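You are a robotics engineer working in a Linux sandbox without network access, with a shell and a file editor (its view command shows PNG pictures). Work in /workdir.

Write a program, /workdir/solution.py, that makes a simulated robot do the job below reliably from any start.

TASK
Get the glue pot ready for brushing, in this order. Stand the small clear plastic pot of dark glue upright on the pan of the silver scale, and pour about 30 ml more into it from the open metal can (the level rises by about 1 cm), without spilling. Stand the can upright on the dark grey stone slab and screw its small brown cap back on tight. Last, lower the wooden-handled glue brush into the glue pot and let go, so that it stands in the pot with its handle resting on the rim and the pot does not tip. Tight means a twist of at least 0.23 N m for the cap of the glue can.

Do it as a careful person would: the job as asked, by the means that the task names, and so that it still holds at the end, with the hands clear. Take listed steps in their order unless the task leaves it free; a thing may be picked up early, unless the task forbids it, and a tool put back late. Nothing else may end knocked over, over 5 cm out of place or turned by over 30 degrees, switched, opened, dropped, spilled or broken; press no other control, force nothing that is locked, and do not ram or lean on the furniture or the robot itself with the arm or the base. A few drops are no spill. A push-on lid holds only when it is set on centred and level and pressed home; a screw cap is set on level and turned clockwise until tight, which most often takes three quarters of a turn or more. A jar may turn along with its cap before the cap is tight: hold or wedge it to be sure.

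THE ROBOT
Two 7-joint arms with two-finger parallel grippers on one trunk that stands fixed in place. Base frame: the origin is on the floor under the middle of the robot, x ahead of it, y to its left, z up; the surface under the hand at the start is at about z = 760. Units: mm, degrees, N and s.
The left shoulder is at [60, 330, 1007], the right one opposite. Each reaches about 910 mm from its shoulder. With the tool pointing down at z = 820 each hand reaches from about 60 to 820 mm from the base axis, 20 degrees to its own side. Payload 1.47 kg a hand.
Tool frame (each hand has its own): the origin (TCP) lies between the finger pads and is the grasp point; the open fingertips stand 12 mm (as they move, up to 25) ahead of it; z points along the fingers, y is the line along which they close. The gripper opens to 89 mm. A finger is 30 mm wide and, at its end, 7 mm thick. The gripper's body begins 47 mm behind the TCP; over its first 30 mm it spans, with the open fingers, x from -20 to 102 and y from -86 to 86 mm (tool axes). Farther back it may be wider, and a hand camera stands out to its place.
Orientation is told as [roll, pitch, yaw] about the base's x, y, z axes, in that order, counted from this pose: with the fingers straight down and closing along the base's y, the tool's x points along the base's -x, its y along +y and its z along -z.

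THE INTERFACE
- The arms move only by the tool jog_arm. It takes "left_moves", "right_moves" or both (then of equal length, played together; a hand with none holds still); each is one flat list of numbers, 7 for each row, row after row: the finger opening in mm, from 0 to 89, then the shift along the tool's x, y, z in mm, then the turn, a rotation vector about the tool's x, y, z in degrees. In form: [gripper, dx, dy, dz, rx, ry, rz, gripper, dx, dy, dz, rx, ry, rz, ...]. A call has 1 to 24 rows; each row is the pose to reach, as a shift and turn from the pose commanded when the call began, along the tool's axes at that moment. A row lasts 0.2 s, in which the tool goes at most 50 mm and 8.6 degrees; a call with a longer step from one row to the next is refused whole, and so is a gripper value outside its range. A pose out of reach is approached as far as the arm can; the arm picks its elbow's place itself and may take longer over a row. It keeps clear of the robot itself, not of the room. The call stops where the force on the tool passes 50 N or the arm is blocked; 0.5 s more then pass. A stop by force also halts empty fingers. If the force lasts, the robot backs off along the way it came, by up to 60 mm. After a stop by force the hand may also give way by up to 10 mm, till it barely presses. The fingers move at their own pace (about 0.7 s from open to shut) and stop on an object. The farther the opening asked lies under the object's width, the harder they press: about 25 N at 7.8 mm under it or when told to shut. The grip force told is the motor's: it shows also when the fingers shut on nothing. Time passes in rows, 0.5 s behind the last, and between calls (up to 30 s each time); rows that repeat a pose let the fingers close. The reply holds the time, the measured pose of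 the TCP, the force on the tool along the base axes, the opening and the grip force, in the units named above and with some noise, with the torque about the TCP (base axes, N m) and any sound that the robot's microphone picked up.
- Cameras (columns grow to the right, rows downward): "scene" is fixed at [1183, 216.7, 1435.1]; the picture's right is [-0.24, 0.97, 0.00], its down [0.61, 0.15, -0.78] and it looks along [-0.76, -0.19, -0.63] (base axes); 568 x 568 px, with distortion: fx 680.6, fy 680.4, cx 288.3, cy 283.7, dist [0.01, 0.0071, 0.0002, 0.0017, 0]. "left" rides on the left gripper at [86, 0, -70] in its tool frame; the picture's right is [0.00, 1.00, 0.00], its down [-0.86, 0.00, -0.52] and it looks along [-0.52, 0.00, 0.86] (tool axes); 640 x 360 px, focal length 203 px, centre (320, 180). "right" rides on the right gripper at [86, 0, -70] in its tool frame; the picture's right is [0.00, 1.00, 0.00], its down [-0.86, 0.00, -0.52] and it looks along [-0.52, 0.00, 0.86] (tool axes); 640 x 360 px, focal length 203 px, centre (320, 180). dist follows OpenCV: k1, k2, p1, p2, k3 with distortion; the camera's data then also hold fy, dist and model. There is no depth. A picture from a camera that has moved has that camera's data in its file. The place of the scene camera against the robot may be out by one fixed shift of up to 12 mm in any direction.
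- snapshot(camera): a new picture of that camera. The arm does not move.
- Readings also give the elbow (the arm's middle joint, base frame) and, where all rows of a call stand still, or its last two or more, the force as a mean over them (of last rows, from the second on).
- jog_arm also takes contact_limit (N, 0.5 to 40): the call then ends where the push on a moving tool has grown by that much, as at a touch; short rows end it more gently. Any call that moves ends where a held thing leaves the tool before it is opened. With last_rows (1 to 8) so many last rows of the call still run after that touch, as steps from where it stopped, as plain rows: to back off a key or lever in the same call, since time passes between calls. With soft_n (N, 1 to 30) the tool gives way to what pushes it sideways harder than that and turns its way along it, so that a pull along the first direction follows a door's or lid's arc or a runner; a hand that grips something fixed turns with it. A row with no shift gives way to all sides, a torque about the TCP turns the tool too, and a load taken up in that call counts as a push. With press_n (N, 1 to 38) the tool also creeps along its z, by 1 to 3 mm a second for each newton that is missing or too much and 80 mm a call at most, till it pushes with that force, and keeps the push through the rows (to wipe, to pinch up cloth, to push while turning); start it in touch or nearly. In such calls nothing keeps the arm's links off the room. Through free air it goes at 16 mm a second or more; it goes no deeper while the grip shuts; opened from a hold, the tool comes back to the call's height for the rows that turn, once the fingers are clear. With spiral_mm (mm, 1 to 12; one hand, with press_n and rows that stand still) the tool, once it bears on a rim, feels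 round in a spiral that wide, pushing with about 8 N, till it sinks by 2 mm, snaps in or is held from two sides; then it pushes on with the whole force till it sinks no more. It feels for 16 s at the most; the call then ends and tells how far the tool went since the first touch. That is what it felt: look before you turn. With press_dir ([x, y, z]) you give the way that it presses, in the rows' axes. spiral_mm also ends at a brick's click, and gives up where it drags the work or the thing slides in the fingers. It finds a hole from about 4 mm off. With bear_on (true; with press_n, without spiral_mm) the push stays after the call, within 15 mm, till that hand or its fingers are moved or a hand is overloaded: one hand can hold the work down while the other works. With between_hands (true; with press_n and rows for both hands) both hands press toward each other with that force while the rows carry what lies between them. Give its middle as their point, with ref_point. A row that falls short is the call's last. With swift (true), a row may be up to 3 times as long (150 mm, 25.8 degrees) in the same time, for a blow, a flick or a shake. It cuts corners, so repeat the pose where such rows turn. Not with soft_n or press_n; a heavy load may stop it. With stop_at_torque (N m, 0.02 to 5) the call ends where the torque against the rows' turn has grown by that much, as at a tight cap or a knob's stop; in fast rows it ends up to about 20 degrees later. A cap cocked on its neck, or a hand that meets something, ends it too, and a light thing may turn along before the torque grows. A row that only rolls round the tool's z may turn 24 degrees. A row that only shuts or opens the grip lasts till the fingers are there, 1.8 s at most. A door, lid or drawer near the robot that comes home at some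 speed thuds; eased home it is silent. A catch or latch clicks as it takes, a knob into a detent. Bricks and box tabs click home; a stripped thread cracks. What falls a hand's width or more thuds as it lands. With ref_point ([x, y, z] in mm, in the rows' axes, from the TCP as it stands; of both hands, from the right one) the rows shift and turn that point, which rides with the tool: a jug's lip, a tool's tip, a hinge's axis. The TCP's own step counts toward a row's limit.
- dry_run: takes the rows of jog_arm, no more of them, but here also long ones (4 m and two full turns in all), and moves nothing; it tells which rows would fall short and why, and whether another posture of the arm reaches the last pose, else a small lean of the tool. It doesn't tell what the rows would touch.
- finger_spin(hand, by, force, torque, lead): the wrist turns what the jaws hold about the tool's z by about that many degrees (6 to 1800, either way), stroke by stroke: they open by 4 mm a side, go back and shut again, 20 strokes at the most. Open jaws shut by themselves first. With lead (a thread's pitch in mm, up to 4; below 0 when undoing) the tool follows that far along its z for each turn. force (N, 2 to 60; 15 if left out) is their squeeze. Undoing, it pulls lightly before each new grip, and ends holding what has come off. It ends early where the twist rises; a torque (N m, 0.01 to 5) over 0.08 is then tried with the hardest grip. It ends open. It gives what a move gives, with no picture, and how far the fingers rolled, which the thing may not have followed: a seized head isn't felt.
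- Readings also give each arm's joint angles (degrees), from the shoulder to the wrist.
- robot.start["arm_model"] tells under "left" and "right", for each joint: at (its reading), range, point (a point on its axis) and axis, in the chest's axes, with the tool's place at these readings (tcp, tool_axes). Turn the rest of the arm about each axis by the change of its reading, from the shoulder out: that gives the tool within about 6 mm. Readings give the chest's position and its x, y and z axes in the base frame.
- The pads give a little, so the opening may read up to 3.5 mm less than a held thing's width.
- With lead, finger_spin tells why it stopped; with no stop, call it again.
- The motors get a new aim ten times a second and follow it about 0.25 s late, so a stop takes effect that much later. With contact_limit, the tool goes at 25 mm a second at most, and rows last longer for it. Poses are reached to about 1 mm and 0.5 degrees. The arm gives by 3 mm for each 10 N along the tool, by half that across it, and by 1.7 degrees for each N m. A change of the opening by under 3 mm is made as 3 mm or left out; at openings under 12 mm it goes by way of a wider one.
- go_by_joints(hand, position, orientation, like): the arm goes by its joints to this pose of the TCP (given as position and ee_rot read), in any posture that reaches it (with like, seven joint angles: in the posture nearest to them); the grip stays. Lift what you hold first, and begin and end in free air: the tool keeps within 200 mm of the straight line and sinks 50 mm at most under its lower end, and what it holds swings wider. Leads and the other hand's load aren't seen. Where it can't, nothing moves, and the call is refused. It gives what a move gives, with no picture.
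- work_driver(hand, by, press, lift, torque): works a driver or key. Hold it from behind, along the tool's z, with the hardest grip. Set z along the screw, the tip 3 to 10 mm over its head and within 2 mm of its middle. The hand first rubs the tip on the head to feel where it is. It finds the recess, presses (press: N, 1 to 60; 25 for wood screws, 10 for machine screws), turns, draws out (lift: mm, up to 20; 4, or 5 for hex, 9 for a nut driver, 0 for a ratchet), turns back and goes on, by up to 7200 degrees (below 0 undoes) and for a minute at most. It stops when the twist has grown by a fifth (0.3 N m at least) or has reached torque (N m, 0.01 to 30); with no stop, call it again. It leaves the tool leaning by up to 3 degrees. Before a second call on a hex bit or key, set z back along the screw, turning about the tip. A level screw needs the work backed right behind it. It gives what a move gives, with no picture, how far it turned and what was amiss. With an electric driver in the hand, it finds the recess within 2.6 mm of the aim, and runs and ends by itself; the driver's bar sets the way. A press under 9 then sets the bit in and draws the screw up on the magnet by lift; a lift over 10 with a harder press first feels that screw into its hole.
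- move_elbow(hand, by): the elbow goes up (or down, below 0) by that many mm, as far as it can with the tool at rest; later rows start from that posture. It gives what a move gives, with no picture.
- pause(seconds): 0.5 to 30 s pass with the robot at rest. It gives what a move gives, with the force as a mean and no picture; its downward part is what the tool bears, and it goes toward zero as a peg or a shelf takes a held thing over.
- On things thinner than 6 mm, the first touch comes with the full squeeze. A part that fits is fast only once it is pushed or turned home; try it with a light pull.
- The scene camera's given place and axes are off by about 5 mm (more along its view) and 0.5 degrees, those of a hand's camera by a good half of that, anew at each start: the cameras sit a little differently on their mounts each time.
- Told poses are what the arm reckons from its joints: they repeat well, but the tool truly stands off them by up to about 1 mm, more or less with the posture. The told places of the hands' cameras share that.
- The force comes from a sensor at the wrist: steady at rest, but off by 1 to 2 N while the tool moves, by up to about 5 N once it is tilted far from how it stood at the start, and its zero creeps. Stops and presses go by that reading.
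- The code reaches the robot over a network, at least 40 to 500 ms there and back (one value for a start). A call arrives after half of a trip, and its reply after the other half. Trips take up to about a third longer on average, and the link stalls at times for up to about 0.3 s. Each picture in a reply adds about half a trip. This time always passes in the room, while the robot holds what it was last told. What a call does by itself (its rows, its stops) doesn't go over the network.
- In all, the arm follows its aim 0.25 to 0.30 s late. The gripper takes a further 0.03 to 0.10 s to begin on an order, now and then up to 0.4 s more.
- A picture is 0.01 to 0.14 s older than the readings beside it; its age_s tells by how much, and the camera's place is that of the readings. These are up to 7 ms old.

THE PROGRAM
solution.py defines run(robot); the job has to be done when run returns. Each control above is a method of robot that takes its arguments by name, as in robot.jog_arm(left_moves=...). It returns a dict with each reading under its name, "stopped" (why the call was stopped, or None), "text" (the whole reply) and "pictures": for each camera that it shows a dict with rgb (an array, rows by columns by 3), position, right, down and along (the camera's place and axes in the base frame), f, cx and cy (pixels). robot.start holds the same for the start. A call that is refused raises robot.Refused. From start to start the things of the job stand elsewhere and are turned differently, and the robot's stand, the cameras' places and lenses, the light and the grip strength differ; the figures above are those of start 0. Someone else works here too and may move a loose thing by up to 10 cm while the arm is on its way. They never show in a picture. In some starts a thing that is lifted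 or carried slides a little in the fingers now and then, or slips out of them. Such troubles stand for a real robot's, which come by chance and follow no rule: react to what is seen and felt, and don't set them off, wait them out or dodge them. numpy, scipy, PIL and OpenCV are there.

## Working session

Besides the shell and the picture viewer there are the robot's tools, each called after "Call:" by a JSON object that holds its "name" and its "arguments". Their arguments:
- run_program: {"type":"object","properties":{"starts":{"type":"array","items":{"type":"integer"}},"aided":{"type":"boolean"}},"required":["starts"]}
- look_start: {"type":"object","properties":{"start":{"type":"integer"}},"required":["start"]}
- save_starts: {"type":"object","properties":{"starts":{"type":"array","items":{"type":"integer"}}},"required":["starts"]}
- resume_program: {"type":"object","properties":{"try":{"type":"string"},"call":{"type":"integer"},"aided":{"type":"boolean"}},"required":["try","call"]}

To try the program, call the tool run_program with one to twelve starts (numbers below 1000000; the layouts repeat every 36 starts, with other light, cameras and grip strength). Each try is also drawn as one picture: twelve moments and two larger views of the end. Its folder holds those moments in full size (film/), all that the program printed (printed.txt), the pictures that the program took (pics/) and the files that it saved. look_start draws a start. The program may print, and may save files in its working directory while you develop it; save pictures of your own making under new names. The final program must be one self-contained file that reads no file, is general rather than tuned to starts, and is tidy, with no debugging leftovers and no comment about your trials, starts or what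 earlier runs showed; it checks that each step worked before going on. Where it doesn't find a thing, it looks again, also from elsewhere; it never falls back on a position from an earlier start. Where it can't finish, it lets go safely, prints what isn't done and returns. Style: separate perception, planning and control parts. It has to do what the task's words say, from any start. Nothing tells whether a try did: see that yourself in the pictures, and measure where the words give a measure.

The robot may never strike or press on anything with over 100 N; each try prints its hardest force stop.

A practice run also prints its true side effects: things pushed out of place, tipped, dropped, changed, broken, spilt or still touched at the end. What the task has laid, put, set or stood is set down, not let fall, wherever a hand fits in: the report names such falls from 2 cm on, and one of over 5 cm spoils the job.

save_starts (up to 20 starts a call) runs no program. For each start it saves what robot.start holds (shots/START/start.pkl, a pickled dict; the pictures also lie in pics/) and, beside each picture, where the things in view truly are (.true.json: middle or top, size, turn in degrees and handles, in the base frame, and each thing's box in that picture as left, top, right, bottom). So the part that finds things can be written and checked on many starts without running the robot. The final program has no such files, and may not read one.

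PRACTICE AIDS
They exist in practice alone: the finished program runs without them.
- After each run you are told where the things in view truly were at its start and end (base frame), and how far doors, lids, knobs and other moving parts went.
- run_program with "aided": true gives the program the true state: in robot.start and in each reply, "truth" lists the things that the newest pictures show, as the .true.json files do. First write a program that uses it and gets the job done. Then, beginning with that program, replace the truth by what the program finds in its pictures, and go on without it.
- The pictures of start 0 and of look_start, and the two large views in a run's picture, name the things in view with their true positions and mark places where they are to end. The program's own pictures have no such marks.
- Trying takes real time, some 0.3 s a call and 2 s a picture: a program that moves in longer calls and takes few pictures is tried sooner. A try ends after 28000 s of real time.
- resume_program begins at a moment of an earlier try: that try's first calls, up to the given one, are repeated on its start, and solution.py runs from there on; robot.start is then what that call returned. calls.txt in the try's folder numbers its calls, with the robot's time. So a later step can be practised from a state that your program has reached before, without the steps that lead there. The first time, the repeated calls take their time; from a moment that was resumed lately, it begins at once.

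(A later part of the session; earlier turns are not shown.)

```bash
cd /workdir; sed -n 331,620p src/p3_control.py; cat dev/tail.py
```

```text
        clearer = sighting.score >= max(thing.least, judged(views, thing, known).score + 0.2)
        if clearer and spacing(sighting.pose.place, known.place) > 18:
            raise Setback(f"the {thing.name} has been moved")

    def next_step(self):
        """Looks the bench over; gives the first step that is still to do, or None."""
        bench, self.vantages = self.bench, self.looks_round()
        for thing in (SCALE, SLAB, POT):
            self.find(thing)
        if self.cap_set_on:
            capped = self.sight(CAPPED_CAN, lambda views: find_near(views, CAPPED_CAN, bench[CAN].place, 110))
            self.cap_set_on = capped is not None
            bench[CAN] = capped or bench[CAN]
        if not self.cap_set_on:
            self.find(CAN)
        brush_stands = self.brush_lean is not None and self.sight(
            HANDLE, lambda views: find_leaning(views, bench[POT], self.brush_lean)) is not None
        done = [bench.pot_on_pan, self.poured >= DOSE - DOSE_TOLERANCE, bench.can_on_slab,
                self.cap_set_on and self.cap_tight, brush_stands]
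        self.to_do = [name for name, is_done in zip(STEPS, done) if not is_done]
        steps = [self.stand_pot, self.top_up, self.stand_can, self.cap_can, self.stand_brush]
        return next((step for step, is_done in zip(steps, done) if not is_done), None)

    # ---- taking and leaving things ----

    def close_in(self, hand, thing, known, route, hold):
        """Follows a route, put right by ever closer looks, till just before its grasp; gives that."""
        hand.enter(route, hold.opening)
        way = {name: seen_from(known, pose) for name, pose in route.way.items()}
        for name, tolerance in (("far", 25), ("near", 20), ("poised", 10)):
            known = self.refind(thing, hand, known, tolerance)
            hand.move(composed(known, way[name]))
        return composed(known, way["take"])

    def set_down(self, hand, thing, pose, force):
        """Stands the load on its place, and leaves it there only if it bears at the right height."""
        hand.carry(shifted(pose, 14 * UP), step=15)
        hand.note_pose()
        if hand.lower_onto(pose, force) > 7:
            hand.check_load(60)
            if hand.lower_onto(pose, force) > 7:
                raise Setback(f"the {thing.name} bears too high up")
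        self.bench[thing] = upright(at_height(hand.load_pose.place, pose.place[2]), 0)
        hand.unload()

    # ---- the pot ----

    def stand_pot(self):
        hand, bench = self.left, self.bench
        route = plan_pot(self.reach(hand), bench)
        take = self.close_in(hand, POT, bench[POT], route, POT_HOLD)
        gate, over, put = (composed(route.way[name], POT_HOLD.in_tool) for name in ("gate", "over", "put"))
        hand.grasp(HELD_POT, POT_HOLD, take, gate.place[2] - bench[POT].place[2])
        hand.convey(gate, 2)
        self.confirm(SCALE)
        hand.check_load(15)
        hand.convey(over, 2)
        self.set_down(hand, POT, put, 3)

    # ---- the can ----

    def take_can(self):
        """Lifts the can; gives its weight, its route and the plan for pouring."""
        hand, bench = self.right, self.bench
        route, pour = plan_can(self.reach(hand), bench, can_spot(bench, self.left.arm, hand.arm))
        standing, held = (CAPPED_CAN, CAPPED_CAN) if self.cap_set_on else (CAN, HELD_CAN)
        take = self.close_in(hand, standing, bench[CAN], route, CAN_HOLD)
        unloaded = hand.borne()
        hand.grasp(held, CAN_HOLD, take, (route.way["lift"].place - route.way["take"].place)[2])
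        hand.check_load(15)
        return hand.borne() - unloaded, route, pour

    def read_scale(self):
        """The grams on the display, once two pictures in a row agree on them."""
        grams = None
        for _ in range(6):
            before, grams = grams, read_grams(display_ink(self.left.look(), self.bench[SCALE]))
            if grams is None:
                self.left.play([shifted(self.left.aim, [0, 4, 4])])
            elif grams == before:
                return grams
        raise Setback("the scale can't be read")

    def weigh_pot(self):
        """Books and tells the millilitres that the pot has gained since it was last weighed."""
        before, self.grams_shown = self.grams_shown, self.read_scale()
        gained = 0 if before is None else max(self.grams_shown - before, 0) / GLUE_DENSITY
        self.poured += gained
        return gained

    def top_up(self):
        hand, bench = self.right, self.bench
        weight, route, pour = self.take_can()
        dosing, tipped = Dosing(weight), partial(pouring, bench[POT].place, pour.azimuth)
        self.confirm(POT)
        hand.convey(composed(route.way["beside"], CAN_HOLD.in_tool), 3)
        legs_to_pot = len(self.trail)
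        reading = plan_reading(self.reach(self.left, *pour.postures), bench)
        self.left.enter(reading, NARROW)
        self.left.move(reading.way["look"])
        self.weigh_pot()
        hand.check_load(20)
        hand.carry(*(tipped(tilt) for tilt in (0, 30, 45, 60)), step=15, spin=3)
        hand.check_load(30)
        self.refind(POT, self.left, bench[POT], 12)
        self.dose(tipped, dosing)
        self.back_out(legs_to_pot)
        self.put_can_on_slab()

    def dose(self, tipped, dosing):
        """Pours in short dips of the can, each ending tipped back, and weighs the pot after each."""
        hand = self.right
        hand.note_pose()
        self.weigh_pot()
        while self.poured < DOSE - DOSE_TOLERANCE:
            tilt, rows = dosing.next_pour(DOSE - self.poured)
            if tilt > 112:
                raise Setback("the can gives no more")
            dry, wet = (carrying(tipped(angle), hand.in_tool) for angle in (tilt - 8, tilt))
            hand.play([dry] + [wet] * (rows + 1) + [dry] * 2, step=15, spin=2.7)
            dosing.note(tilt, rows, self.weigh_pot())
            hand.check_load(35)

    def stand_can(self):
        self.take_can()
        self.put_can_on_slab()

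    def put_can_on_slab(self):
        hand, bench = self.right, self.bench
        height = hand.load_pose.place[2]
        hand.check_load(35)
        self.confirm(SLAB)
        spot = can_spot(bench, self.left.arm, hand.arm)
        route = plan_setting(self.reach(hand), bench, spot, height, hand.in_tool)
        over, put = (composed(route.way[name], hand.in_tool) for name in ("over", "put"))
        hand.convey(over, 3)
        hand.check_load(60)
        self.set_down(hand, CAN, put, 4)

    # ---- the cap ----

    def cap_can(self):
        hand, bench = self.left, self.bench
        hold, self.cap_tight = cap_hold(hand.arm, bench[CAN].place), False
        if self.cap_set_on:
            self.brace_can(CAPPED_CAN)
            route = plan_retightening(self.reach(hand), bench, hold)
            hand.grasp(CAP, hold, self.close_in(hand, CAPPED_CAN, bench[CAN], route, hold), 0)
            self.centre_cap()
        else:
            self.find(CAP)
            self.find(BRUSH)
            lie, is_upright = self.inspect_cap()
            if not is_upright:
                self.tip_cap(lie)
                return
            route = plan_cap(self.reach(hand), bench, hold)
            hand.grasp(CAP, hold, self.close_in(hand, CAP, bench[CAP], route, hold), 20)
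            hand.move(route.way["lift"], route.way["wait"], step=20)
            self.brace_can(CAN)
            way = plan_capping(self.reach(hand), bench, hold).way
            hand.move(way["rise"], way["hover"], step=25)
            self.seat_cap(composed(way["begin"], hold.in_tool).axes)
        cap, self.cap_set_on = hand.load_pose, True
        hand.unload()
        self.tighten(cap)

    def inspect_cap(self):
        """Looks straight down on the cap; tells which outline it shows, and if it is upright."""
        hand, bench = self.left, self.bench
        route = plan_inspection(self.reach(hand), bench)
        hand.enter(route, OPEN)
        hand.move(route.way["far"])
        view = hand.look()
        self.back_out(1)
        sightings = {lie: find_near([view], lie, bench[CAP].place, 40) for lie in TIPPING_HOLDS}
        lie = max(sightings, key=lambda lie: sightings[lie].score)
        if sightings[lie].score < lie.least:
            raise Setback("the cap is not where it was")
        bench[CAP] = sightings[lie].pose
        return lie, lie is CAP and not shows_hollow(view, bench[CAP].place)

    def tip_cap(self, lie):
        """Gives a fallen cap a quarter turn, with the hand that has more room for it."""
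        self.back_out()
        routes, hold = {}, TIPPING_HOLDS[lie]
        for hand in self.hands:
            with contextlib.suppress(Setback):
                routes[hand] = plan_tipping(self.reach(hand), self.bench, lie)
        if not routes:
            raise Setback("neither hand can get at the cap")
        hand, route = max(routes.items(), key=lambda item: item[1].room)
        hand.grasp(CAP, hold, self.close_in(hand, lie, self.bench[CAP], route, hold), 10)
        hand.move(route.way["lift"], route.way["over"], shifted(route.way["put"], 12 * UP), step=20, spin=6)
        if hand.feel_to(route.way["put"], 3) > 7:
            raise Setback("the cap bears too high up")
        hand.unload()

    def brace_can(self, looks):
        hand, bench = self.right, self.bench
        route = plan_brace(self.reach(hand), bench)
        take = self.close_in(hand, looks, bench[CAN], route, CAN_BRACE)
        hand.shut_on(CAN, CAN_BRACE, take)
        bench[CAN] = shifted(bench[CAN], take.place - route.way["take"].place)

    def centre_cap(self):
        """Looks where the cap sits between the fingers, at the height at which it was taken."""
        hand = self.left
        hand.in_tool = seen_from(hand.pose, self.refind(CAP, hand, hand.load_pose, 9))

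    def seat_cap(self, axes):
        """Lowers the cap onto the neck and feels round until it has sunk over it."""
        hand, bench = self.left, self.bench
        self.centre_cap()
        bench[CAN] = self.refind(CAN, hand, bench[CAN], 15)
        seat = Pose(bench[CAN].place + CAP_SEAT * UP, axes)
        hand.carry(shifted(seat, 22 * UP), step=15)
        hand.note_pose()
        if hand.lower_onto(seat, 4, depth=6) > 6:
            hand.follow([hand.aim] * 3, press_n=8, spiral_mm=4, press_dir=(-UP @ hand.aim.axes).tolist())
            hand.aim = hand.pose
        if not hand.spans(CAP_HOLD) or hand.load_pose.place[2] > seat.place[2] + 6:
            raise Setback("the cap hasn't gone over the neck")

    def twist(self):
        """The torque that passes from hand to hand about the can's axis."""
        return (self.right.read("ft_torque")[2] - self.left.read("ft_torque")[2]) / 2

    def tighten(self, cap):
        """Turns the cap clockwise in strokes until it bears the twist."""
        hand = self.left
        in_tool, turned = seen_from(hand.pose, cap), 0.0

        def stroke(angles):
            return [carrying(Pose(cap.place - THREAD_PITCH * min(turned + angle, 300) / 360 * UP,
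                                  turn(UP, -angle) @ cap.axes), in_tool) for angle in angles]

        slack = self.twist()
        for _ in range(20):
            hand.follow(stroke(np.linspace(5, STROKE, 10)), stop_at_torque=TWIST_LIMIT)
            if self.twist() - slack >= TIGHT:
                self.cap_tight = True
                return
            turned -= azimuth_of(cap.axes.T @ composed(hand.pose, in_tool).axes[:, 0])
            hand.grip(CAP_HOLD.width + 12)
            hand.settle(*stroke([0]))
            slack = self.twist()
            hand.grip(0.0)
            if not hand.spans(CAP_HOLD):
                raise Setback("the fingers have lost the cap")
        raise Setback("the cap turns without getting tight")

    # ---- the brush ----

    def stand_brush(self):
        hand, bench = self.right, self.bench
        self.find(BRUSH)
        self.park(self.left, ASIDE)
        route = plan_brush(self.reach(hand), bench)
        take = self.close_in(hand, NEAR_BRUSH, bench[BRUSH], route, BRUSH_HOLD)
        hand.grasp(HELD_BRUSH, BRUSH_HOLD, take, 25)
        hand.move(*(route.way[name] for name in ("lift", "pass", "nearby")), step=20, spin=5)
        hand.check_load(25)
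        self.confirm(POT)
        way = plan_dip(self.reach(hand), bench, hand.in_tool).way
        above, rim, put = (composed(way[name], hand.in_tool) for name in ("above", "rim", "put"))
        hand.carry(above, step=25, spin=5)
        hand.check_load(25)
        hand.carry(rim, step=15)
        if hand.feel_to(carrying(put, hand.in_tool), 3) > 18:
            raise Setback("the brush has met the pot too high up")
        self.brush_lean = azimuth_of(put.axes[:, 0])
        hand.unload(BRUSH_RELEASE)


def run(robot):
    job = Job(robot)
    for hand in job.hands:
        hand.calibrate_camera()
    for _ in range(MOST_ROUNDS):
        try:
            step = job.next_step()
            if step is None:
                print(f"Done: the pot has had {job.poured:.0f} ml of glue.")
                return
            step()
        except Setback as setback:
            print(f"Setback: {setback}.")
        job.clear_hands()
    print("Not done:", "; ".join(job.to_do))


# ---------------- development tail (not part of the final program) ----------------
import pickle as _pk, time as _tm, traceback as _tb
np.set_printoptions(precision=1, suppress=True, linewidth=220)
import builtins as _bi
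_LOG = open("log.txt", "w")
def print(*a):
    _bi.print(*a, file=_LOG, flush=True)
    if not str(a[0]).startswith((" ", "STEP")): _bi.print(*a)
_T, _N, _t0 = {}, [0], _tm.time()
_NAMES = {"glue pot": "glue pot", "can": "refill can of glue", "capped can": "refill can of glue", "cap": "cap of the glue can",
          "brush": "glue brush", "brush handle": "glue brush", "slab": "granite slab_top", "scale": "glue scale pan_top"}
_MID = {"glue pot": (0, 0, 31), "can": (0, 0, 83), "capped can": (0, 0, 83), "cap": (0, 0, 7.5), "brush": (54, 0, 5.5), "brush handle": (54, 0, 5.5), "slab": (0, 0, 30), "scale": (18, 0, 18)}
def _note(o):
    t = o.get("truth") or []
    for x in (t if isinstance(t, list) else t.get("things", [])):
        _T[x["name"] + ("_top" if "top" in x else "")] = x
def _err(thing, pose):
    t = _T.get(_NAMES.get(thing.name))
    mid = point_of(pose, _MID.get(thing.name, (0, 0, 0)))
    return f"{thing.name} at {mid}" + ("" if t is None else f" err {mid - np.array(t.get('centre', t.get('top')))} true tilt {t.get('tilt')} yaw {t.get('yaw')}")
def _wrap(owner, name, after):
    f = owner[name] if isinstance(owner, dict) else getattr(owner, name)
    def g(*a, **k):
        r = f(*a, **k); after(r, *a, **k); return r
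    owner.__setitem__(name, g) if isinstance(owner, dict) else setattr(owner, name, g)
class _Spy:
    def __init__(s, robot): s.r, s.start, s.Refused, s.n = robot, robot.start, robot.Refused, 0; _note(robot.start)
    def __getattr__(s, name):
        def call(**k):
            o = getattr(s.r, name)(**k); s.n += 1; _note(o); s.last = o
            if name != "snapshot":
                h = k.get("hand") or ("right" if "right_moves" in k else "left")
                opt = {a: b for a, b in k.items() if a in ("contact_limit", "press_n", "stop_at_torque")}
                snd = [l for l in o["text"].splitlines() if "sound" in l or "microph" in l]
                print(f"  {s.n:3d} t{o['t']:.0f} {name[:3]} {h[0]} {np.array(o[h + '_position'])} q{np.round(o[h + '_joint angles']).astype(int)} F{np.array(o[h + '_contact_force'])} Tz {o['left_ft_torque'][2]},{o['right_ft_torque'][2]} gap {o[h + '_finger_gap']}/{o[h + '_gripper_force']} {opt or ''} {(o['stopped'] or '')[:110]} {snd or ''}")
            return o
        return call
def _looked(v, hand):
    _N[0] = hand.robot.n
    pic = dict(v.picture); pic["rgb"] = cv2.imencode(".png", v.picture["rgb"])[1]
    _pk.dump(dict(pic=pic, tool=tuple(v.tool), gap=v.gap, mount=hand.mount, truth=dict(_T), side=hand.side), open(f"v{_N[0]:03d}.pkl", "wb"))
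_wrap(Hand, "look", _looked)
_G = globals()
_wrap(_G, "shows_hollow", lambda r, *a: print("   HOLLOW", r))
_wrap(_G, "find_standing", lambda r, views, thing, places: thing is BUTTON or print(f"   v{_N[0]} n{len(views)} L{r.pose.place[2]:.0f} p{len(places)} {'side ' * (thing is CAP_ON_SIDE)}{_err(thing, r.pose)} az {azimuth_of(r.pose.axes[:, 0]):.0f} score {r.score:.2f}"))
_wrap(_G, "find_held", lambda r, view, thing, g, fr: print(f"   v{_N[0]} HELD {_err(thing, composed(view.tool, r.pose))} moved {rotate(inverse(g.axes), g.place) - rotate(inverse(r.pose.axes), r.pose.place)} pivot {turn_between(g.axes, r.pose.axes)} score {r.score:.2f}"))
_wrap(_G, "find_leaning", lambda r, views, *a: print(f"   v{_N[0]} LEAN {_err(HANDLE, r.pose)} score {r.score:.2f}"))
_wrap(_G, "best_route", lambda r, *a, **k: print(f"   route {list(r.way)[-1]} room {r.room:.0f} q{np.round(list(r.postures.values())[0]).astype(int)}"))
_wrap(_G, "read_grams", lambda r, *a: print(f"   v{_N[0]} DISPLAY {r} real {_tm.time() - _t0:.0f}"))
_wrap(Job, "take_can", lambda r, *a: print("   WEIGHT", r[0], "az", r[2].azimuth, "brink", Dosing(r[0]).brink))
_wrap(Job, "next_step", lambda r, *a: print("STEP", r and r.__name__, f"real {_tm.time() - _t0:.0f}"))
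_wrap(Dosing, "note", lambda r, s, *a: print("   POUR", a, "brink", s.brink))
if SKIP_POUR:
    def _dose(self, tipped, dosing):
        self.right.note_pose(); self.right.play([carrying(tipped(75), self.right.in_tool)], step=15, spin=3); self.right.check_load(35); self.weigh_pot(); self.poured = DOSE
    Job.dose = _dose
_run = run
def run(robot):
    if robot.start["t"] > 100:
        print("RESUMED; keys", [k for k in robot.start if "_" not in k or "arm" in k])
        _wrap(Job, "__init__", lambda r, s, *a: setattr(s, "poured", DOSE))
    try: _run(_Spy(robot))
    except Exception: print(_tb.format_exc()); raise
    print(f"real {_tm.time() - _t0:.0f}")
```

Call:
{"name": "run_program", "arguments": {"starts": [73,74,75,76,77,78,79,80,81,82,83,84]}}

```text
start 73: the program ran to its end; ended at 383 s after 215 calls; force stops 0; side effects: none; picture: runs/025_start73/film.png
truly, at the start (base frame, mm): glue pot middle [477.0, 114.0, 791.0], turned 164.0 degrees; glue scale pan top [668.0, 220.0, 778.0], turned -90.0 degrees; refill can of glue middle [559.0, -71.0, 843.0], turned 103.0 degrees; granite slab top [774.0, -73.0, 789.0], turned 158.0 degrees; glue brush middle [595.0, -230.0, 765.0], turned 90.0 degrees; glue pot top [477.0, 114.0, 764.0], turned 164.0 degrees; cap of the glue can middle [480.0, -230.0, 767.0], turned 90.0 degrees; crepe rubber block middle [440.0, -480.0, 769.0], turned 90.0 degrees; nozzle cap of the new glue bottle middle [420.0, -600.0, 898.0], turned 90.0 degrees; lid of the glue pot middle [440.0, 280.0, 766.0], turned 90.0 degrees; glue scale tare button middle [564.0, 165.0, 779.0], slid to -0.0 (shut 0.0, open 2.0); blunt bone folder middle [680.0, -370.0, 763.0], turned 102.0 degrees; new glue bottle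 middle [420.0, -600.0, 819.0], turned 90.0 degrees
truly, at the end (base frame, mm): glue pot middle [660.0, 210.0, 809.0], turned 165.0 degrees; glue scale pan top [668.0, 220.0, 778.0], turned -90.0 degrees; refill can of glue middle [738.0, -32.0, 873.0], turned 102.0 degrees; granite slab top [774.0, -73.0, 789.0], turned 158.0 degrees; glue brush middle [687.0, 203.0, 849.0], turned 126.0 degrees; glue pot top [660.0, 210.0, 782.0], turned 165.0 degrees; nozzle cap of the new glue bottle middle [420.0, -600.0, 898.0], turned 90.0 degrees; crepe rubber block middle [440.0, -480.0, 769.0], turned 90.0 degrees; lid of the glue pot middle [440.0, 280.0, 766.0], turned 90.0 degrees; glue scale tare button middle [564.0, 165.0, 779.0], slid to -0.0 (shut 0.0, open 2.0); new glue bottle middle [420.0, -600.0, 819.0], turned 90.0 degrees; glue scale middle [650.0, 220.0, 769.0], turned -90.0 degrees; cap of the glue can middle [738.0, -32.0, 951.0], turned -144.0 degrees
truly, parts that move: glue scale tare button slides from 0 (shut) to 2 (open) mm: -0 at the start, -0 to -0 on the way, -0 at the end
Done: the pot has had 32 ml of glue.
real 1333

start 74: the program ran to its end; ended at 332 s after 210 calls; force stops 0; side effects: none; picture: runs/025_start74/film.png
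truly, at the start (base frame, mm): glue pot middle [414.0, 140.0, 791.0], turned -2.0 degrees; glue scale pan top [618.0, 220.0, 778.0], turned -90.0 degrees; refill can of glue middle [513.0, -82.0, 843.0], turned -48.0 degrees; granite slab top [714.0, -55.0, 789.0], turned 100.0 degrees; glue brush middle [545.0, -230.0, 765.0], turned 90.0 degrees; glue pot top [414.0, 140.0, 764.0], turned -2.0 degrees; cap of the glue can middle [430.0, -230.0, 767.0], turned 90.0 degrees; glue scale tare button middle [514.0, 165.0, 779.0], slid to -0.0 (shut 0.0, open 2.0); lid of the glue pot middle [390.0, 280.0, 766.0], turned 90.0 degrees; glue scale middle [600.0, 220.0, 769.0], turned -90.0 degrees; blunt bone folder middle [630.0, -371.0, 763.0], turned 102.0 degrees; granite slab middle [714.0, -55.0, 775.0], turned 100.0 degrees; crepe rubber block middle [390.0, -480.0, 769.0], turned 90.0 degrees
truly, at the end (base frame, mm): glue pot middle [611.0, 211.0, 809.0], turned 0.0 degrees; glue scale pan top [618.0, 220.0, 778.0], turned -90.0 degrees; refill can of glue middle [709.0, -54.0, 873.0], turned -41.0 degrees; glue brush middle [615.0, 240.0, 848.0], turned 110.0 degrees; glue pot top [611.0, 211.0, 782.0], turned 0.0 degrees; nozzle cap of the new glue bottle middle [370.0, -600.0, 898.0], turned 90.0 degrees; crepe rubber block middle [390.0, -480.0, 769.0], turned 90.0 degrees; glue scale tare button middle [514.0, 165.0, 779.0], slid to -0.0 (shut 0.0, open 2.0); lid of the glue pot middle [390.0, 280.0, 766.0], turned 90.0 degrees; new glue bottle middle [370.0, -600.0, 819.0], turned 90.0 degrees; glue scale middle [600.0, 220.0, 769.0], turned -90.0 degrees; cap of the glue can middle [709.0, -54.0, 951.0], turned -133.0 degrees; blunt bone folder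 middle [630.0, -371.0, 763.0], turned 102.0 degrees
truly, parts that move: glue scale tare button slides from 0 (shut) to 2 (open) mm: -0 at the start, -0 to -0 on the way, -0 at the end
Done: the pot has had 29 ml of glue.
real 1237

start 75: the program ran to its end; ended at 415 s after 238 calls; force stops 0; side effects: none; picture: runs/025_start75/film.png
truly, at the start (base frame, mm): glue pot middle [466.0, 172.0, 791.0], turned 8.0 degrees; glue scale pan top [668.0, 220.0, 778.0], turned -90.0 degrees; refill can of glue middle [507.0, -25.0, 843.0], turned 9.0 degrees; granite slab top [768.0, -46.0, 789.0], turned -152.0 degrees; glue brush middle [595.0, -230.0, 765.0], turned 90.0 degrees; glue pot top [466.0, 172.0, 764.0], turned 8.0 degrees; lid of the glue pot middle [440.0, 280.0, 766.0], turned 90.0 degrees; glue scale tare button middle [564.0, 165.0, 779.0], slid to -0.0 (shut 0.0, open 2.0); cap of the glue can middle [480.0, -230.0, 767.0], turned 90.0 degrees; glue scale middle [650.0, 220.0, 769.0], turned -90.0 degrees
truly, at the end (base frame, mm): glue pot middle [664.0, 211.0, 809.0], turned 5.0 degrees; glue scale pan top [668.0, 220.0, 778.0], turned -90.0 degrees; refill can of glue middle [735.0, -30.0, 873.0], turned -11.0 degrees; granite slab top [768.0, -46.0, 789.0], turned -152.0 degrees; glue brush middle [690.0, 199.0, 847.0], turned 151.0 degrees; nozzle cap of the new glue bottle middle [420.0, -600.0, 898.0], turned 90.0 degrees; crepe rubber block middle [440.0, -480.0, 769.0], turned 90.0 degrees; lid of the glue pot middle [440.0, 280.0, 766.0], turned 90.0 degrees; glue scale tare button middle [564.0, 165.0, 779.0], slid to -0.0 (shut 0.0, open 2.0); new glue bottle middle [420.0, -600.0, 819.0],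 turned 90.0 degrees; glue scale middle [650.0, 220.0, 769.0], turned -90.0 degrees; cap of the glue can middle [735.0, -30.0, 951.0], turned -134.0 degrees
truly, parts that move: glue scale tare button slides from 0 (shut) to 2 (open) mm: -0 at the start, -0 to -0 on the way, -0 at the end
Setback: the glue pot has moved in the fingers.
Done: the pot has had 32 ml of glue.
real 1463

start 76: the program ran to its end; ended at 379 s after 221 calls; force stops 0; side effects: none; picture: runs/025_start76/film.png
truly, at the start (base frame, mm): glue pot middle [464.0, 141.0, 791.0], turned -121.0 degrees; glue scale pan top [668.0, 270.0, 778.0], turned -90.0 degrees; refill can of glue middle [501.0, -90.0, 843.0], turned 121.0 degrees; granite slab top [746.0, -19.0, 789.0], turned 21.0 degrees; glue brush middle [595.0, -180.0, 765.0], turned 90.0 degrees; glue pot top [464.0, 141.0, 764.0], turned -121.0 degrees; cap of the glue can middle [480.0, -180.0, 767.0], turned 90.0 degrees; lid of the glue pot middle [440.0, 330.0, 766.0], turned 90.0 degrees; glue scale tare button middle [564.0, 215.0, 779.0], slid to -0.0 (shut 0.0, open 2.0)
truly, at the end (base frame, mm): glue pot middle [657.0, 262.0, 809.0], turned -120.0 degrees; glue scale pan top [668.0, 270.0, 778.0], turned -90.0 degrees; refill can of glue middle [746.0, -12.0, 873.0], turned 128.0 degrees; granite slab top [746.0, -19.0, 789.0], turned 21.0 degrees; glue brush middle [649.0, 289.0, 849.0], turned -180.0 degrees; glue pot top [657.0, 262.0, 782.0], turned -120.0 degrees; nozzle cap of the new glue bottle middle [420.0, -550.0, 898.0], turned 90.0 degrees; new glue bottle middle [420.0, -550.0, 819.0], turned 90.0 degrees; crepe rubber block middle [440.0, -430.0, 769.0], turned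 90.0 degrees; glue scale tare button middle [564.0, 215.0, 779.0], slid to -0.0 (shut 0.0, open 2.0); lid of the glue pot middle [440.0, 330.0, 766.0], turned 90.0 degrees; glue scale middle [650.0, 270.0, 769.0], turned -90.0 degrees; cap of the glue can middle [746.0, -12.0, 951.0], turned -163.0 degrees
truly, parts that move: glue scale tare button slides from 0 (shut) to 2 (open) mm: -0 at the start, -0 to -0 on the way, -0 at the end
Done: the pot has had 30 ml of glue.
real 1346

start 77: the program ran to its end; ended at 351 s after 224 calls; force stops 0; side effects: none; picture: runs/025_start77/film.png
truly, at the start (base frame, mm): glue pot middle [484.0, 170.0, 791.0], turned -89.0 degrees; glue scale pan top [668.0, 220.0, 778.0], turned -90.0 degrees; refill can of glue middle [520.0, -49.0, 843.0], turned 180.0 degrees; granite slab top [710.0, -22.0, 789.0], turned 156.0 degrees; glue brush middle [595.0, -230.0, 765.0], turned 90.0 degrees; glue pot top [484.0, 170.0, 764.0], turned -89.0 degrees; cap of the glue can middle [480.0, -230.0, 767.0], turned 90.0 degrees; lid of the glue pot middle [440.0, 280.0, 766.0], turned 90.0 degrees; glue scale tare button middle [564.0, 165.0, 779.0], slid to -0.0 (shut 0.0, open 2.0)
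truly, at the end (base frame, mm): glue pot middle [661.0, 210.0, 809.0], turned -88.0 degrees; glue scale pan top [668.0, 220.0, 778.0], turned -90.0 degrees; refill can of glue middle [708.0, -22.0, 873.0], turned 171.0 degrees; glue brush middle [647.0, 234.0, 849.0], turned 168.0 degrees; glue pot top [661.0, 210.0, 782.0], turned -88.0 degrees; nozzle cap of the new glue bottle middle [420.0, -600.0, 898.0], turned 90.0 degrees; crepe rubber block middle [440.0, -480.0, 769.0], turned 90.0 degrees; lid of the glue pot middle [440.0, 280.0, 766.0], turned 90.0 degrees; glue scale tare button middle [564.0, 165.0, 779.0], slid to -0.0 (shut 0.0, open 2.0); new glue bottle middle [420.0, -600.0, 819.0], turned 90.0 degrees; cap of the glue can middle [708.0, -22.0, 951.0], turned -165.0 degrees; glue scale middle [650.0, 220.0, 769.0], turned -90.0 degrees
truly, parts that move: glue scale tare button slides from 0 (shut) to 2 (open) mm: -0 at the start, -0 to -0 on the way, -0 at the end
Done: the pot has had 31 ml of glue.
real 1241

start 78: the program ran to its end; ended at 371 s after 205 calls; force stops 0; side effects: none; picture: runs/025_start78/film.png
truly, at the start (base frame, mm): glue pot middle [406.0, 62.0, 791.0], turned -87.0 degrees; glue scale pan top [618.0, 220.0, 778.0], turned -90.0 degrees; refill can of glue middle [520.0, -117.0, 843.0], turned -5.0 degrees; granite slab top [711.0, -23.0, 789.0], turned 113.0 degrees; glue brush middle [545.0, -230.0, 765.0], turned 90.0 degrees; glue pot top [406.0, 62.0, 764.0], turned -87.0 degrees; glue scale tare button middle [514.0, 165.0, 779.0], slid to -0.0 (shut 0.0, open 2.0); lid of the glue pot middle [390.0, 280.0, 766.0], turned 90.0 degrees; cap of the glue can middle [430.0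, -230.0, 767.0], turned 90.0 degrees; glue scale middle [600.0, 220.0, 769.0], turned -90.0 degrees
truly, at the end (base frame, mm): glue pot middle [611.0, 214.0, 809.0], turned -86.0 degrees; glue scale pan top [618.0, 220.0, 778.0], turned -90.0 degrees; refill can of glue middle [697.0, -20.0, 873.0], turned -6.0 degrees; glue brush middle [618.0, 243.0, 847.0], turned 169.0 degrees; glue pot top [611.0, 214.0, 782.0], turned -86.0 degrees; nozzle cap of the new glue bottle middle [370.0, -600.0, 898.0], turned 90.0 degrees; crepe rubber block middle [390.0, -480.0, 769.0], turned 90.0 degrees; glue scale tare button middle [514.0, 165.0, 779.0], slid to -0.0 (shut 0.0, open 2.0); lid of the glue pot middle [390.0, 280.0, 766.0], turned 90.0 degrees; cap of the glue can middle [697.0, -20.0, 951.0], turned -104.0 degrees; new glue bottle middle [370.0, -600.0, 819.0], turned 90.0 degrees; glue scale middle [600.0, 220.0, 769.0], turned -90.0 degrees; blunt bone folder middle [630.0, -371.0, 763.0], turned 102.0 degrees
truly, parts that move: glue scale tare button slides from 0 (shut) to 2 (open) mm: -0 at the start, -0 to -0 on the way, -0 at the end
Done: the pot has had 31 ml of glue.
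real 1288

start 79: the program ran to its end; ended at 508 s after 318 calls; force stops 0; side effects: none; picture: runs/025_start79/film.png
truly, at the start (base frame, mm): glue pot middle [461.0, 87.0, 791.0], turned -13.0 degrees; glue scale pan top [668.0, 220.0, 778.0], turned -90.0 degrees; refill can of glue middle [497.0, -50.0, 843.0], turned 41.0 degrees; granite slab top [745.0, -26.0, 789.0], turned 139.0 degrees; glue brush middle [595.0, -230.0, 765.0], turned 90.0 degrees; glue pot top [461.0, 87.0, 764.0], turned -13.0 degrees; cap of the glue can middle [480.0, -230.0, 767.0], turned 90.0 degrees; lid of the glue pot middle [440.0, 280.0, 766.0], turned 90.0 degrees; glue scale tare button middle [564.0, 165.0, 779.0], slid to -0.0 (shut 0.0, open 2.0)
truly, at the end (base frame, mm): glue pot middle [658.0, 206.0, 809.0], turned 33.0 degrees; glue scale pan top [668.0, 220.0, 778.0], turned -90.0 degrees; refill can of glue middle [729.0, -24.0, 873.0], turned 42.0 degrees; glue brush middle [666.0, 233.0, 850.0], turned 124.0 degrees; glue pot top [658.0, 206.0, 782.0], turned 33.0 degrees; nozzle cap of the new glue bottle middle [420.0, -600.0, 898.0], turned 90.0 degrees; crepe rubber block middle [440.0, -480.0, 769.0], turned 90.0 degrees; lid of the glue pot middle [440.0, 280.0, 766.0], turned 90.0 degrees; glue scale tare button middle [564.0, 165.0, 779.0], slid to -0.0 (shut 0.0, open 2.0); new glue bottle middle [420.0, -600.0, 819.0], turned 90.0 degrees; glue scale middle [650.0, 220.0, 769.0], turned -90.0 degrees; cap of the glue can middle [729.0, -24.0, 951.0], turned 116.0 degrees
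truly, parts that move: glue scale tare button slides from 0 (shut) to 2 (open) mm: -0 at the start, -0 to -0 on the way, -0 at the end
Setback: the cap has left the fingers.
Done: the pot has had 29 ml of glue.
real 1526

start 80: the program ran to its end; ended at 352 s after 213 calls; force stops 0; side effects: none; picture: runs/025_start80/film.png
truly, at the start (base frame, mm): glue pot middle [467.0, 115.0, 791.0], turned -174.0 degrees; glue scale pan top [668.0, 220.0, 778.0], turned -90.0 degrees; refill can of glue middle [546.0, -26.0, 843.0], turned 92.0 degrees; granite slab top [776.0, -31.0, 789.0], turned -17.0 degrees; glue brush middle [595.0, -230.0, 765.0], turned 90.0 degrees; glue pot top [467.0, 115.0, 764.0], turned -174.0 degrees; lid of the glue pot middle [440.0, 280.0, 766.0], turned 90.0 degrees; glue scale tare button middle [564.0, 165.0, 779.0], slid to -0.0 (shut 0.0, open 2.0); cap of the glue can middle [480.0, -230.0, 767.0], turned 90.0 degrees; glue scale middle [650.0, 220.0, 769.0], turned -90.0 degrees
truly, at the end (base frame, mm): glue pot middle [665.0, 206.0, 809.0], turned -171.0 degrees; glue scale pan top [668.0, 220.0, 778.0], turned -90.0 degrees; refill can of glue middle [725.0, -15.0, 873.0], turned 99.0 degrees; granite slab top [776.0, -31.0, 789.0], turned -17.0 degrees; glue brush middle [691.0, 194.0, 848.0], turned 151.0 degrees; glue pot top [665.0, 206.0, 782.0], turned -171.0 degrees; nozzle cap of the new glue bottle middle [420.0, -600.0, 898.0], turned 90.0 degrees; crepe rubber block middle [440.0, -480.0, 769.0], turned 90.0 degrees; lid of the glue pot middle [440.0, 280.0, 766.0], turned 90.0 degrees; glue scale tare button middle [564.0, 165.0, 779.0], slid to -0.0 (shut 0.0, open 2.0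); new glue bottle middle [420.0, -600.0, 819.0], turned 90.0 degrees; cap of the glue can middle [725.0, -15.0, 951.0], turned -143.0 degrees; glue scale middle [650.0, 220.0, 769.0], turned -90.0 degrees
truly, parts that move: glue scale tare button slides from 0 (shut) to 2 (open) mm: -0 at the start, -0 to -0 on the way, -0 at the end
Done: the pot has had 29 ml of glue.
real 1256

start 81: the program ran to its end; ended at 356 s after 222 calls; force stops 0; side effects: none; picture: runs/025_start81/film.png
truly, at the start (base frame, mm): glue pot middle [472.0, 63.0, 791.0], turned -109.0 degrees; glue scale pan top [668.0, 170.0, 778.0], turned -90.0 degrees; refill can of glue middle [516.0, -193.0, 843.0], turned -91.0 degrees; granite slab top [743.0, -108.0, 789.0], turned 161.0 degrees; glue brush middle [595.0, -280.0, 765.0], turned 90.0 degrees; glue pot top [472.0, 63.0, 764.0], turned -109.0 degrees; cap of the glue can middle [480.0, -280.0, 767.0], turned 90.0 degrees; glue scale tare button middle [564.0, 115.0, 779.0], slid to -0.0 (shut 0.0, open 2.0); lid of the glue pot middle [440.0, 230.0, 766.0], turned 90.0 degrees
truly, at the end (base frame, mm): glue pot middle [660.0, 158.0, 809.0], turned -110.0 degrees; glue scale pan top [668.0, 170.0, 778.0], turned -90.0 degrees; refill can of glue middle [702.0, -80.0, 873.0], turned -77.0 degrees; granite slab top [743.0, -108.0, 789.0], turned 161.0 degrees; glue brush middle [649.0, 186.0, 847.0], turned -157.0 degrees; glue pot top [660.0, 158.0, 782.0], turned -110.0 degrees; nozzle cap of the new glue bottle middle [420.0, -650.0, 898.0], turned 90.0 degrees; lid of the glue pot middle [440.0, 230.0, 766.0], turned 90.0 degrees; crepe rubber block middle [440.0, -530.0, 769.0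], turned 90.0 degrees; glue scale tare button middle [564.0, 115.0, 779.0], slid to -0.0 (shut 0.0, open 2.0); glue scale middle [650.0, 170.0, 769.0], turned -90.0 degrees; new glue bottle middle [420.0, -650.0, 819.0], turned 90.0 degrees; cap of the glue can middle [702.0, -80.0, 951.0], turned -126.0 degrees
truly, parts that move: glue scale tare button slides from 0 (shut) to 2 (open) mm: -0 at the start, -0 to -0 on the way, -0 at the end
Done: the pot has had 31 ml of glue.
real 1251

start 82: the program ran to its end; ended at 396 s after 247 calls; force stops 0; side effects: none; picture: runs/025_start82/film.png
truly, at the start (base frame, mm): glue pot middle [586.0, 106.0, 791.0], turned -46.0 degrees; glue scale pan top [718.0, 270.0, 778.0], turned -90.0 degrees; refill can of glue middle [607.0, -117.0, 843.0], turned 2.0 degrees; granite slab top [843.0, -29.0, 789.0], turned -93.0 degrees; glue brush middle [645.0, -180.0, 765.0], turned 90.0 degrees; glue pot top [586.0, 106.0, 764.0], turned -46.0 degrees; cap of the glue can middle [530.0, -180.0, 767.0], turned 90.0 degrees; crepe rubber block middle [490.0, -430.0, 769.0], turned 90.0 degrees; nozzle cap of the new glue bottle middle [470.0, -550.0, 898.0], turned 90.0 degrees; lid of the glue pot middle [490.0, 330.0, 766.0], turned 90.0 degrees; glue scale tare button middle [614.0, 215.0, 779.0], slid to -0.0 (shut 0.0, open 2.0); new glue bottle middle [470.0, -550.0, 819.0], turned 90.0 degrees
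truly, at the end (base frame, mm): glue pot middle [711.0, 263.0, 809.0], turned -26.0 degrees; glue scale pan top [718.0, 270.0, 778.0], turned -90.0 degrees; refill can of glue middle [797.0, 12.0, 873.0], turned 15.0 degrees; granite slab top [843.0, -29.0, 789.0], turned -93.0 degrees; glue brush middle [697.0, 287.0, 849.0], turned 173.0 degrees; glue pot top [711.0, 263.0, 782.0], turned -26.0 degrees; nozzle cap of the new glue bottle middle [470.0, -550.0, 898.0], turned 90.0 degrees; new glue bottle middle [470.0, -550.0, 819.0], turned 90.0 degrees; crepe rubber block middle [490.0, -430.0, 769.0], turned 90.0 degrees; lid of the glue pot middle [490.0, 330.0, 766.0], turned 90.0 degrees; glue scale tare button middle [614.0, 215.0, 779.0], slid to -0.0 (shut 0.0, open 2.0); cap of the glue can middle [797.0, 12.0, 951.0], turned -150.0 degrees; glue scale middle [700.0, 270.0, 769.0], turned -90.0 degrees
truly, parts that move: glue scale tare button slides from 0 (shut) to 2 (open) mm: -0 at the start, -0 to -0 on the way, -0 at the end
Setback: the can has moved in the fingers.
Done: the pot has had 30 ml of glue.
real 1319

start 83: the program ran to its end; ended at 467 s after 259 calls; force stops 0; side effects: none; picture: runs/025_start83/film.png
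truly, at the start (base frame, mm): glue pot middle [581.0, 47.0, 791.0], turned 160.0 degrees; glue scale pan top [718.0, 270.0, 778.0], turned -90.0 degrees; refill can of glue middle [600.0, -85.0, 843.0], turned -173.0 degrees; granite slab top [816.0, 19.0, 789.0], turned 112.0 degrees; glue brush middle [645.0, -180.0, 765.0], turned 90.0 degrees; glue pot top [581.0, 47.0, 764.0], turned 160.0 degrees; cap of the glue can middle [530.0, -180.0, 767.0], turned 90.0 degrees; lid of the glue pot middle [490.0, 330.0, 766.0], turned 90.0 degrees; glue scale tare button middle [614.0, 215.0, 779.0], slid to -0.0 (shut 0.0, open 2.0)
truly, at the end (base frame, mm): glue pot middle [709.0, 257.0, 809.0], turned 124.0 degrees; glue scale pan top [718.0, 270.0, 778.0], turned -90.0 degrees; refill can of glue middle [761.0, 26.0, 873.0], turned -147.0 degrees; granite slab top [816.0, 19.0, 789.0], turned 112.0 degrees; glue brush middle [700.0, 284.0, 849.0], turned 169.0 degrees; glue pot top [709.0, 257.0, 782.0], turned 124.0 degrees; nozzle cap of the new glue bottle middle [470.0, -550.0, 898.0], turned 90.0 degrees; new glue bottle middle [470.0, -550.0, 819.0], turned 90.0 degrees; crepe rubber block middle [490.0, -430.0, 769.0], turned 90.0 degrees; lid of the glue pot middle [490.0, 330.0, 766.0], turned 90.0 degrees; glue scale tare button middle [614.0, 215.0, 779.0], slid to -0.0 (shut 0.0, open 2.0); cap of the glue can middle [761.0, 26.0, 951.0], turned -138.0 degrees; glue scale middle [700.0, 270.0, 769.0], turned -90.0 degrees
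truly, parts that move: glue scale tare button slides from 0 (shut) to 2 (open) mm: -0 at the start, -0 to -0 on the way, -0 at the end
Setback: the cap has left the fingers.
Done: the pot has had 32 ml of glue.
real 1511

start 84: the program ran to its end; ended at 349 s after 215 calls; force stops 0; side effects: none; picture: runs/025_start84/film.png
truly, at the start (base frame, mm): glue pot middle [443.0, 23.0, 791.0], turned -98.0 degrees; glue scale pan top [568.0, 220.0, 778.0], turned -90.0 degrees; refill can of glue middle [474.0, -116.0, 843.0], turned 173.0 degrees; granite slab top [848.0, 78.0, 789.0], turned 11.0 degrees; glue brush middle [495.0, -230.0, 765.0], turned 90.0 degrees; glue pot top [443.0, 23.0, 764.0], turned -98.0 degrees; cap of the glue can middle [380.0, -230.0, 767.0], turned 90.0 degrees; glue scale tare button middle [464.0, 165.0, 779.0], slid to -0.0 (shut 0.0, open 2.0); lid of the glue pot middle [340.0, 280.0, 766.0], turned 90.0 degrees; blunt bone folder middle [580.0, -370.0, 763.0], turned 102.0 degrees; glue scale middle [550.0, 220.0, 769.0], turned -90.0 degrees; crepe rubber block middle [340.0, -480.0, 769.0], turned 90.0 degrees
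truly, at the end (base frame, mm): glue pot middle [559.0, 207.0, 809.0], turned -117.0 degrees; glue scale pan top [568.0, 220.0, 778.0], turned -90.0 degrees; refill can of glue middle [802.0, 58.0, 873.0], turned 173.0 degrees; granite slab top [848.0, 78.0, 789.0], turned 11.0 degrees; glue brush middle [537.0, 226.0, 847.0], turned 139.0 degrees; glue pot top [559.0, 207.0, 782.0], turned -117.0 degrees; crepe rubber block middle [340.0, -480.0, 769.0], turned 90.0 degrees; glue scale tare button middle [464.0, 165.0, 779.0], slid to -0.0 (shut 0.0, open 2.0); glue scale middle [550.0, 220.0, 769.0], turned -90.0 degrees; lid of the glue pot middle [340.0, 280.0, 766.0], turned 90.0 degrees; blunt bone folder middle [580.0, -370.0, 763.0], turned 102.0 degrees; cap of the glue can middle [802.0, 58.0, 951.0], turned -105.0 degrees
truly, parts that move: glue scale tare button slides from 0 (shut) to 2 (open) mm: -0 at the start, -0 to -0 on the way, -0 at the end
Done: the pot has had 29 ml of glue.
real 1251
```

```bash
cd /workdir; cat dev/events.sh; sh dev/events.sh 025 2 60 | cut -c1-230; for s in 73 74 75 76 77 78 79 80 81 82 83 84; do echo "== $s"; grep stop_at_torque runs/025_start$s/log.txt | tail -1 | sed 's/.*Tz/Tz/' | cut -c1-170; grep -c stop_at_torque runs/025_start$s/log.txt; grep DISPLAY runs/025_start$s/log.txt | awk '{printf "%s ", $3}'; echo; done
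```

```text
# events.sh PREFIX : setbacks and the like
for r in /workdir/runs/$1*; do echo "== $(basename $r)"; grep -B${2:-1} "^Setback\|^While\|HOLLOW True\|^Traceback" $r/log.txt | grep -v "^--" | sed 's/ Tz [^ ]*//; s/q\[[^]]*\]//; s/; the commanded.*//' | cut -c1-175 | head -${3:-14}; grep "WEIGHT\|POUR" $r/log.txt | sed 's/np.float64//; s/\(\.[0-9]\)[0-9]*/\1/g; s/ POUR//; s/ brink [0-9.]*$//' | tr -s ' ' | tr '\n' ' '; echo; done
== 025_start73
 WEIGHT 4.1 az 21.2  ((88.5), 4, 0.0)  ((92.0), 4, 2.5)  ((94.7), 6, 19.1)  ((94.0), 4, 5.8)  ((94.0), 2, 4.1) 
== 025_start74
 WEIGHT 5.0 az 21.0  ((85.7), 4, 0.0)  ((89.2), 4, 1.6)  ((92.2), 6, 15.8)  ((91.8), 4, 7.5)  ((91.5), 4, 4.1) 
== 025_start75
   v22 HELD glue pot at [499.2 221.2 793.7] moved [ 0.   0.  31.3] pivot [0. 0. 0.] score 0.57
   23 t29 jog l [498.  221.4 863.4]  F[ 0.1  0.  -1.1] gap 66.4/28.2   
Setback: the glue pot has moved in the fingers.
 WEIGHT 4.5 az 13.9  ((87.7), 4, 0.0)  ((91.2), 4, 8.3)  ((92.2), 6, 13.3)  ((92.7), 4, 10.0) 
== 025_start76
 WEIGHT 4.3 az 21.3  ((88.5), 4, 0.0)  ((92.0), 4, 4.1)  ((94.2), 6, 16.6)  ((94.3), 4, 9.1) 
== 025_start77
 WEIGHT 3.9 az 18.6  ((88.5), 4, 0.0)  ((92.0), 4, 1.6)  ((94.9), 6, 15.0)  ((94.9), 4, 7.5)  ((94.9), 4, 6.6) 
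== 025_start78
 WEIGHT 4.1 az 20.7  ((88.5), 4, 0.0)  ((92.0), 4, 3.3)  ((94.4), 6, 15.8)  ((94.7), 5, 11.6) 
== 025_start79
  125 t180 jog l [ 477.4 -226.9  840.7]  F[ 0.3  0.  -0.6] gap 36.3/23.6   
  126 t183 jog l [537.3   7.3 840.2]  F[ 0.  -0.3 -0.4] gap 0.0/16.2  stopped in row 13 (left hand): the held thing left the tool
Setback: the cap has left the fingers.
   v146 n1 L760 p289 cap at [467.  -36.  767.5] az 0 score 0.95
   v146 n1 L760 p441 side cap at [461.  -34.8 767.5] az -18 score 0.48
   HOLLOW True
 WEIGHT 4.2 az 17.9  ((88.5), 4, 0.8)  ((91.7), 4, 8.3)  ((92.7), 6, 16.6)  ((91.1), 4, 3.3) 
== 025_start80
 WEIGHT 4.6 az 20.9  ((87.5), 4, 0.8)  ((90.7), 4, 8.3)  ((91.7), 6, 15.8)  ((90.5), 4, 4.1) 
== 025_start81
 WEIGHT 4.7 az 15.8  ((86.8), 4, 0.0)  ((90.3), 4, 6.6)  ((91.8), 6, 15.0)  ((91.9), 4, 9.1) 
== 025_start82
   v49 HELD can at [ 608.6 -116.7  845.1] moved [-0.5 -0.4 42.5] pivot [0. 0. 0.] score 0.62
   50 t79 jog r [ 602.4 -115.5  927.8]  F[-0.1 -0.2 -4.6] gap 83.6/27.2   
Setback: the can has moved in the fingers.
 WEIGHT 4.4 az 20.0  ((88.3), 4, 0.0)  ((91.8), 4, 7.5)  ((93.0), 6, 15.0)  ((92.9), 4, 7.5) 
== 025_start83
  134 t230 jog l [ 527.4 -178.7  835.6]  F[-0.1 -0.3 -0.3] gap 36.8/27.8   
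  135 t233 jog l [538.2  -6.8 836.1]  F[ 0.  -0.4 -0.3] gap 0.0/22.8  stopped in row 10 (left hand): the held thing left the tool
Setback: the cap has left the fingers.
 WEIGHT 3.6 az 15.8  ((88.5), 4, 0.0)  ((92.0), 4, 0.8)  ((95.2), 4, 9.1)  ((95.9), 6, 13.3)  ((95.8), 4, 8.3) 
== 025_start84
 WEIGHT 4.6 az 23.2  ((87.4), 4, 0.0)  ((90.9), 4, 6.6)  ((92.4), 6, 15.8)  ((92.0), 4, 6.6) 
== 73
Tz -0.3,0.26 gap 36.3/28.2 {'stop_at_torque': 0.33} stopped in row 3 (left hand): the torque grew by the amount asked; the commanded pose is now the measured one 
7
106 106 106 106 106 106 109 109 132 132 139 139 144 144 
== 74
Tz -0.21,0.17 gap 36.9/25.5 {'stop_at_torque': 0.33} stopped in row 3 (left hand): the torque grew by the amount asked; the commanded pose is now the measured one 
6
106 106 106 106 106 106 108 108 127 127 136 136 141 141 
== 75
Tz -0.37,0.4 gap 36.8/27.7 {'stop_at_torque': 0.33} stopped in row 2 (left hand): the torque grew by the amount asked; the commanded pose is now the measured one 
7
106 106 106 106 106 106 116 116 132 132 144 144 
== 76
Tz -0.35,0.4 gap 36.7/27.1 {'stop_at_torque': 0.33} stopped in row 3 (left hand): the torque grew by the amount asked; the commanded pose is now the measured one 
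6
106 106 106 106 106 106 111 111 131 131 142 142 
== 77
Tz -0.59,0.3 gap 36.8/19.8 {'stop_at_torque': 0.33} stopped in row 4 (left hand): the torque grew by the amount asked; the commanded pose is now the measured one 
6
106 106 106 106 106 106 108 108 126 126 135 135 143 143 
== 78
Tz -0.42,0.24 gap 36.7/27.8 {'stop_at_torque': 0.33} stopped in row 3 (left hand): the torque grew by the amount asked; the commanded pose is now the measured one 
7
106 106 106 106 106 106 110 110 129 129 143 143 
== 79
Tz -0.35,0.21 gap 36.8/23.7 {'stop_at_torque': 0.33} stopped in row 3 (left hand): the torque grew by the amount asked; the commanded pose is now the measured one 
6
106 106 106 106 107 107 117 117 137 137 141 141 
== 80
Tz -0.33,-0.05 gap 37.0/28.0 {'stop_at_torque': 0.33} stopped in row 3 (left hand): the torque grew by the amount asked; the commanded pose is now the measured one 
6
106 106 106 106 107 107 117 117 135 136 136 141 141 
== 81
Tz -0.38,0.26 gap 36.8/27.0 {'stop_at_torque': 0.33} stopped in row 2 (left hand): the torque grew by the amount asked; the commanded pose is now the measured one 
7
106 106 106 106 106 106 114 114 132 132 143 143 
== 82
Tz -0.59,0.38 gap 36.7/27.9 {'stop_at_torque': 0.33} stopped in row 2 (left hand): the torque grew by the amount asked; the commanded pose is now the measured one 
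7
106 106 106 106 106 106 115 115 133 133 142 142 
== 83
Tz -0.43,0.52 gap 36.8/27.8 {'stop_at_torque': 0.33} stopped in row 2 (left hand): the torque grew by the amount asked; the commanded pose is now the measured one 
7
106 106 106 106 106 106 107 107 118 118 134 134 144 144 
== 84
Tz -0.23,0.31 gap 36.7/27.8 {'stop_at_torque': 0.33} stopped in row 3 (left hand): the torque grew by the amount asked; the commanded pose is now the measured one 
7
106 106 106 106 106 106 114 114 133 133 141 141 
```

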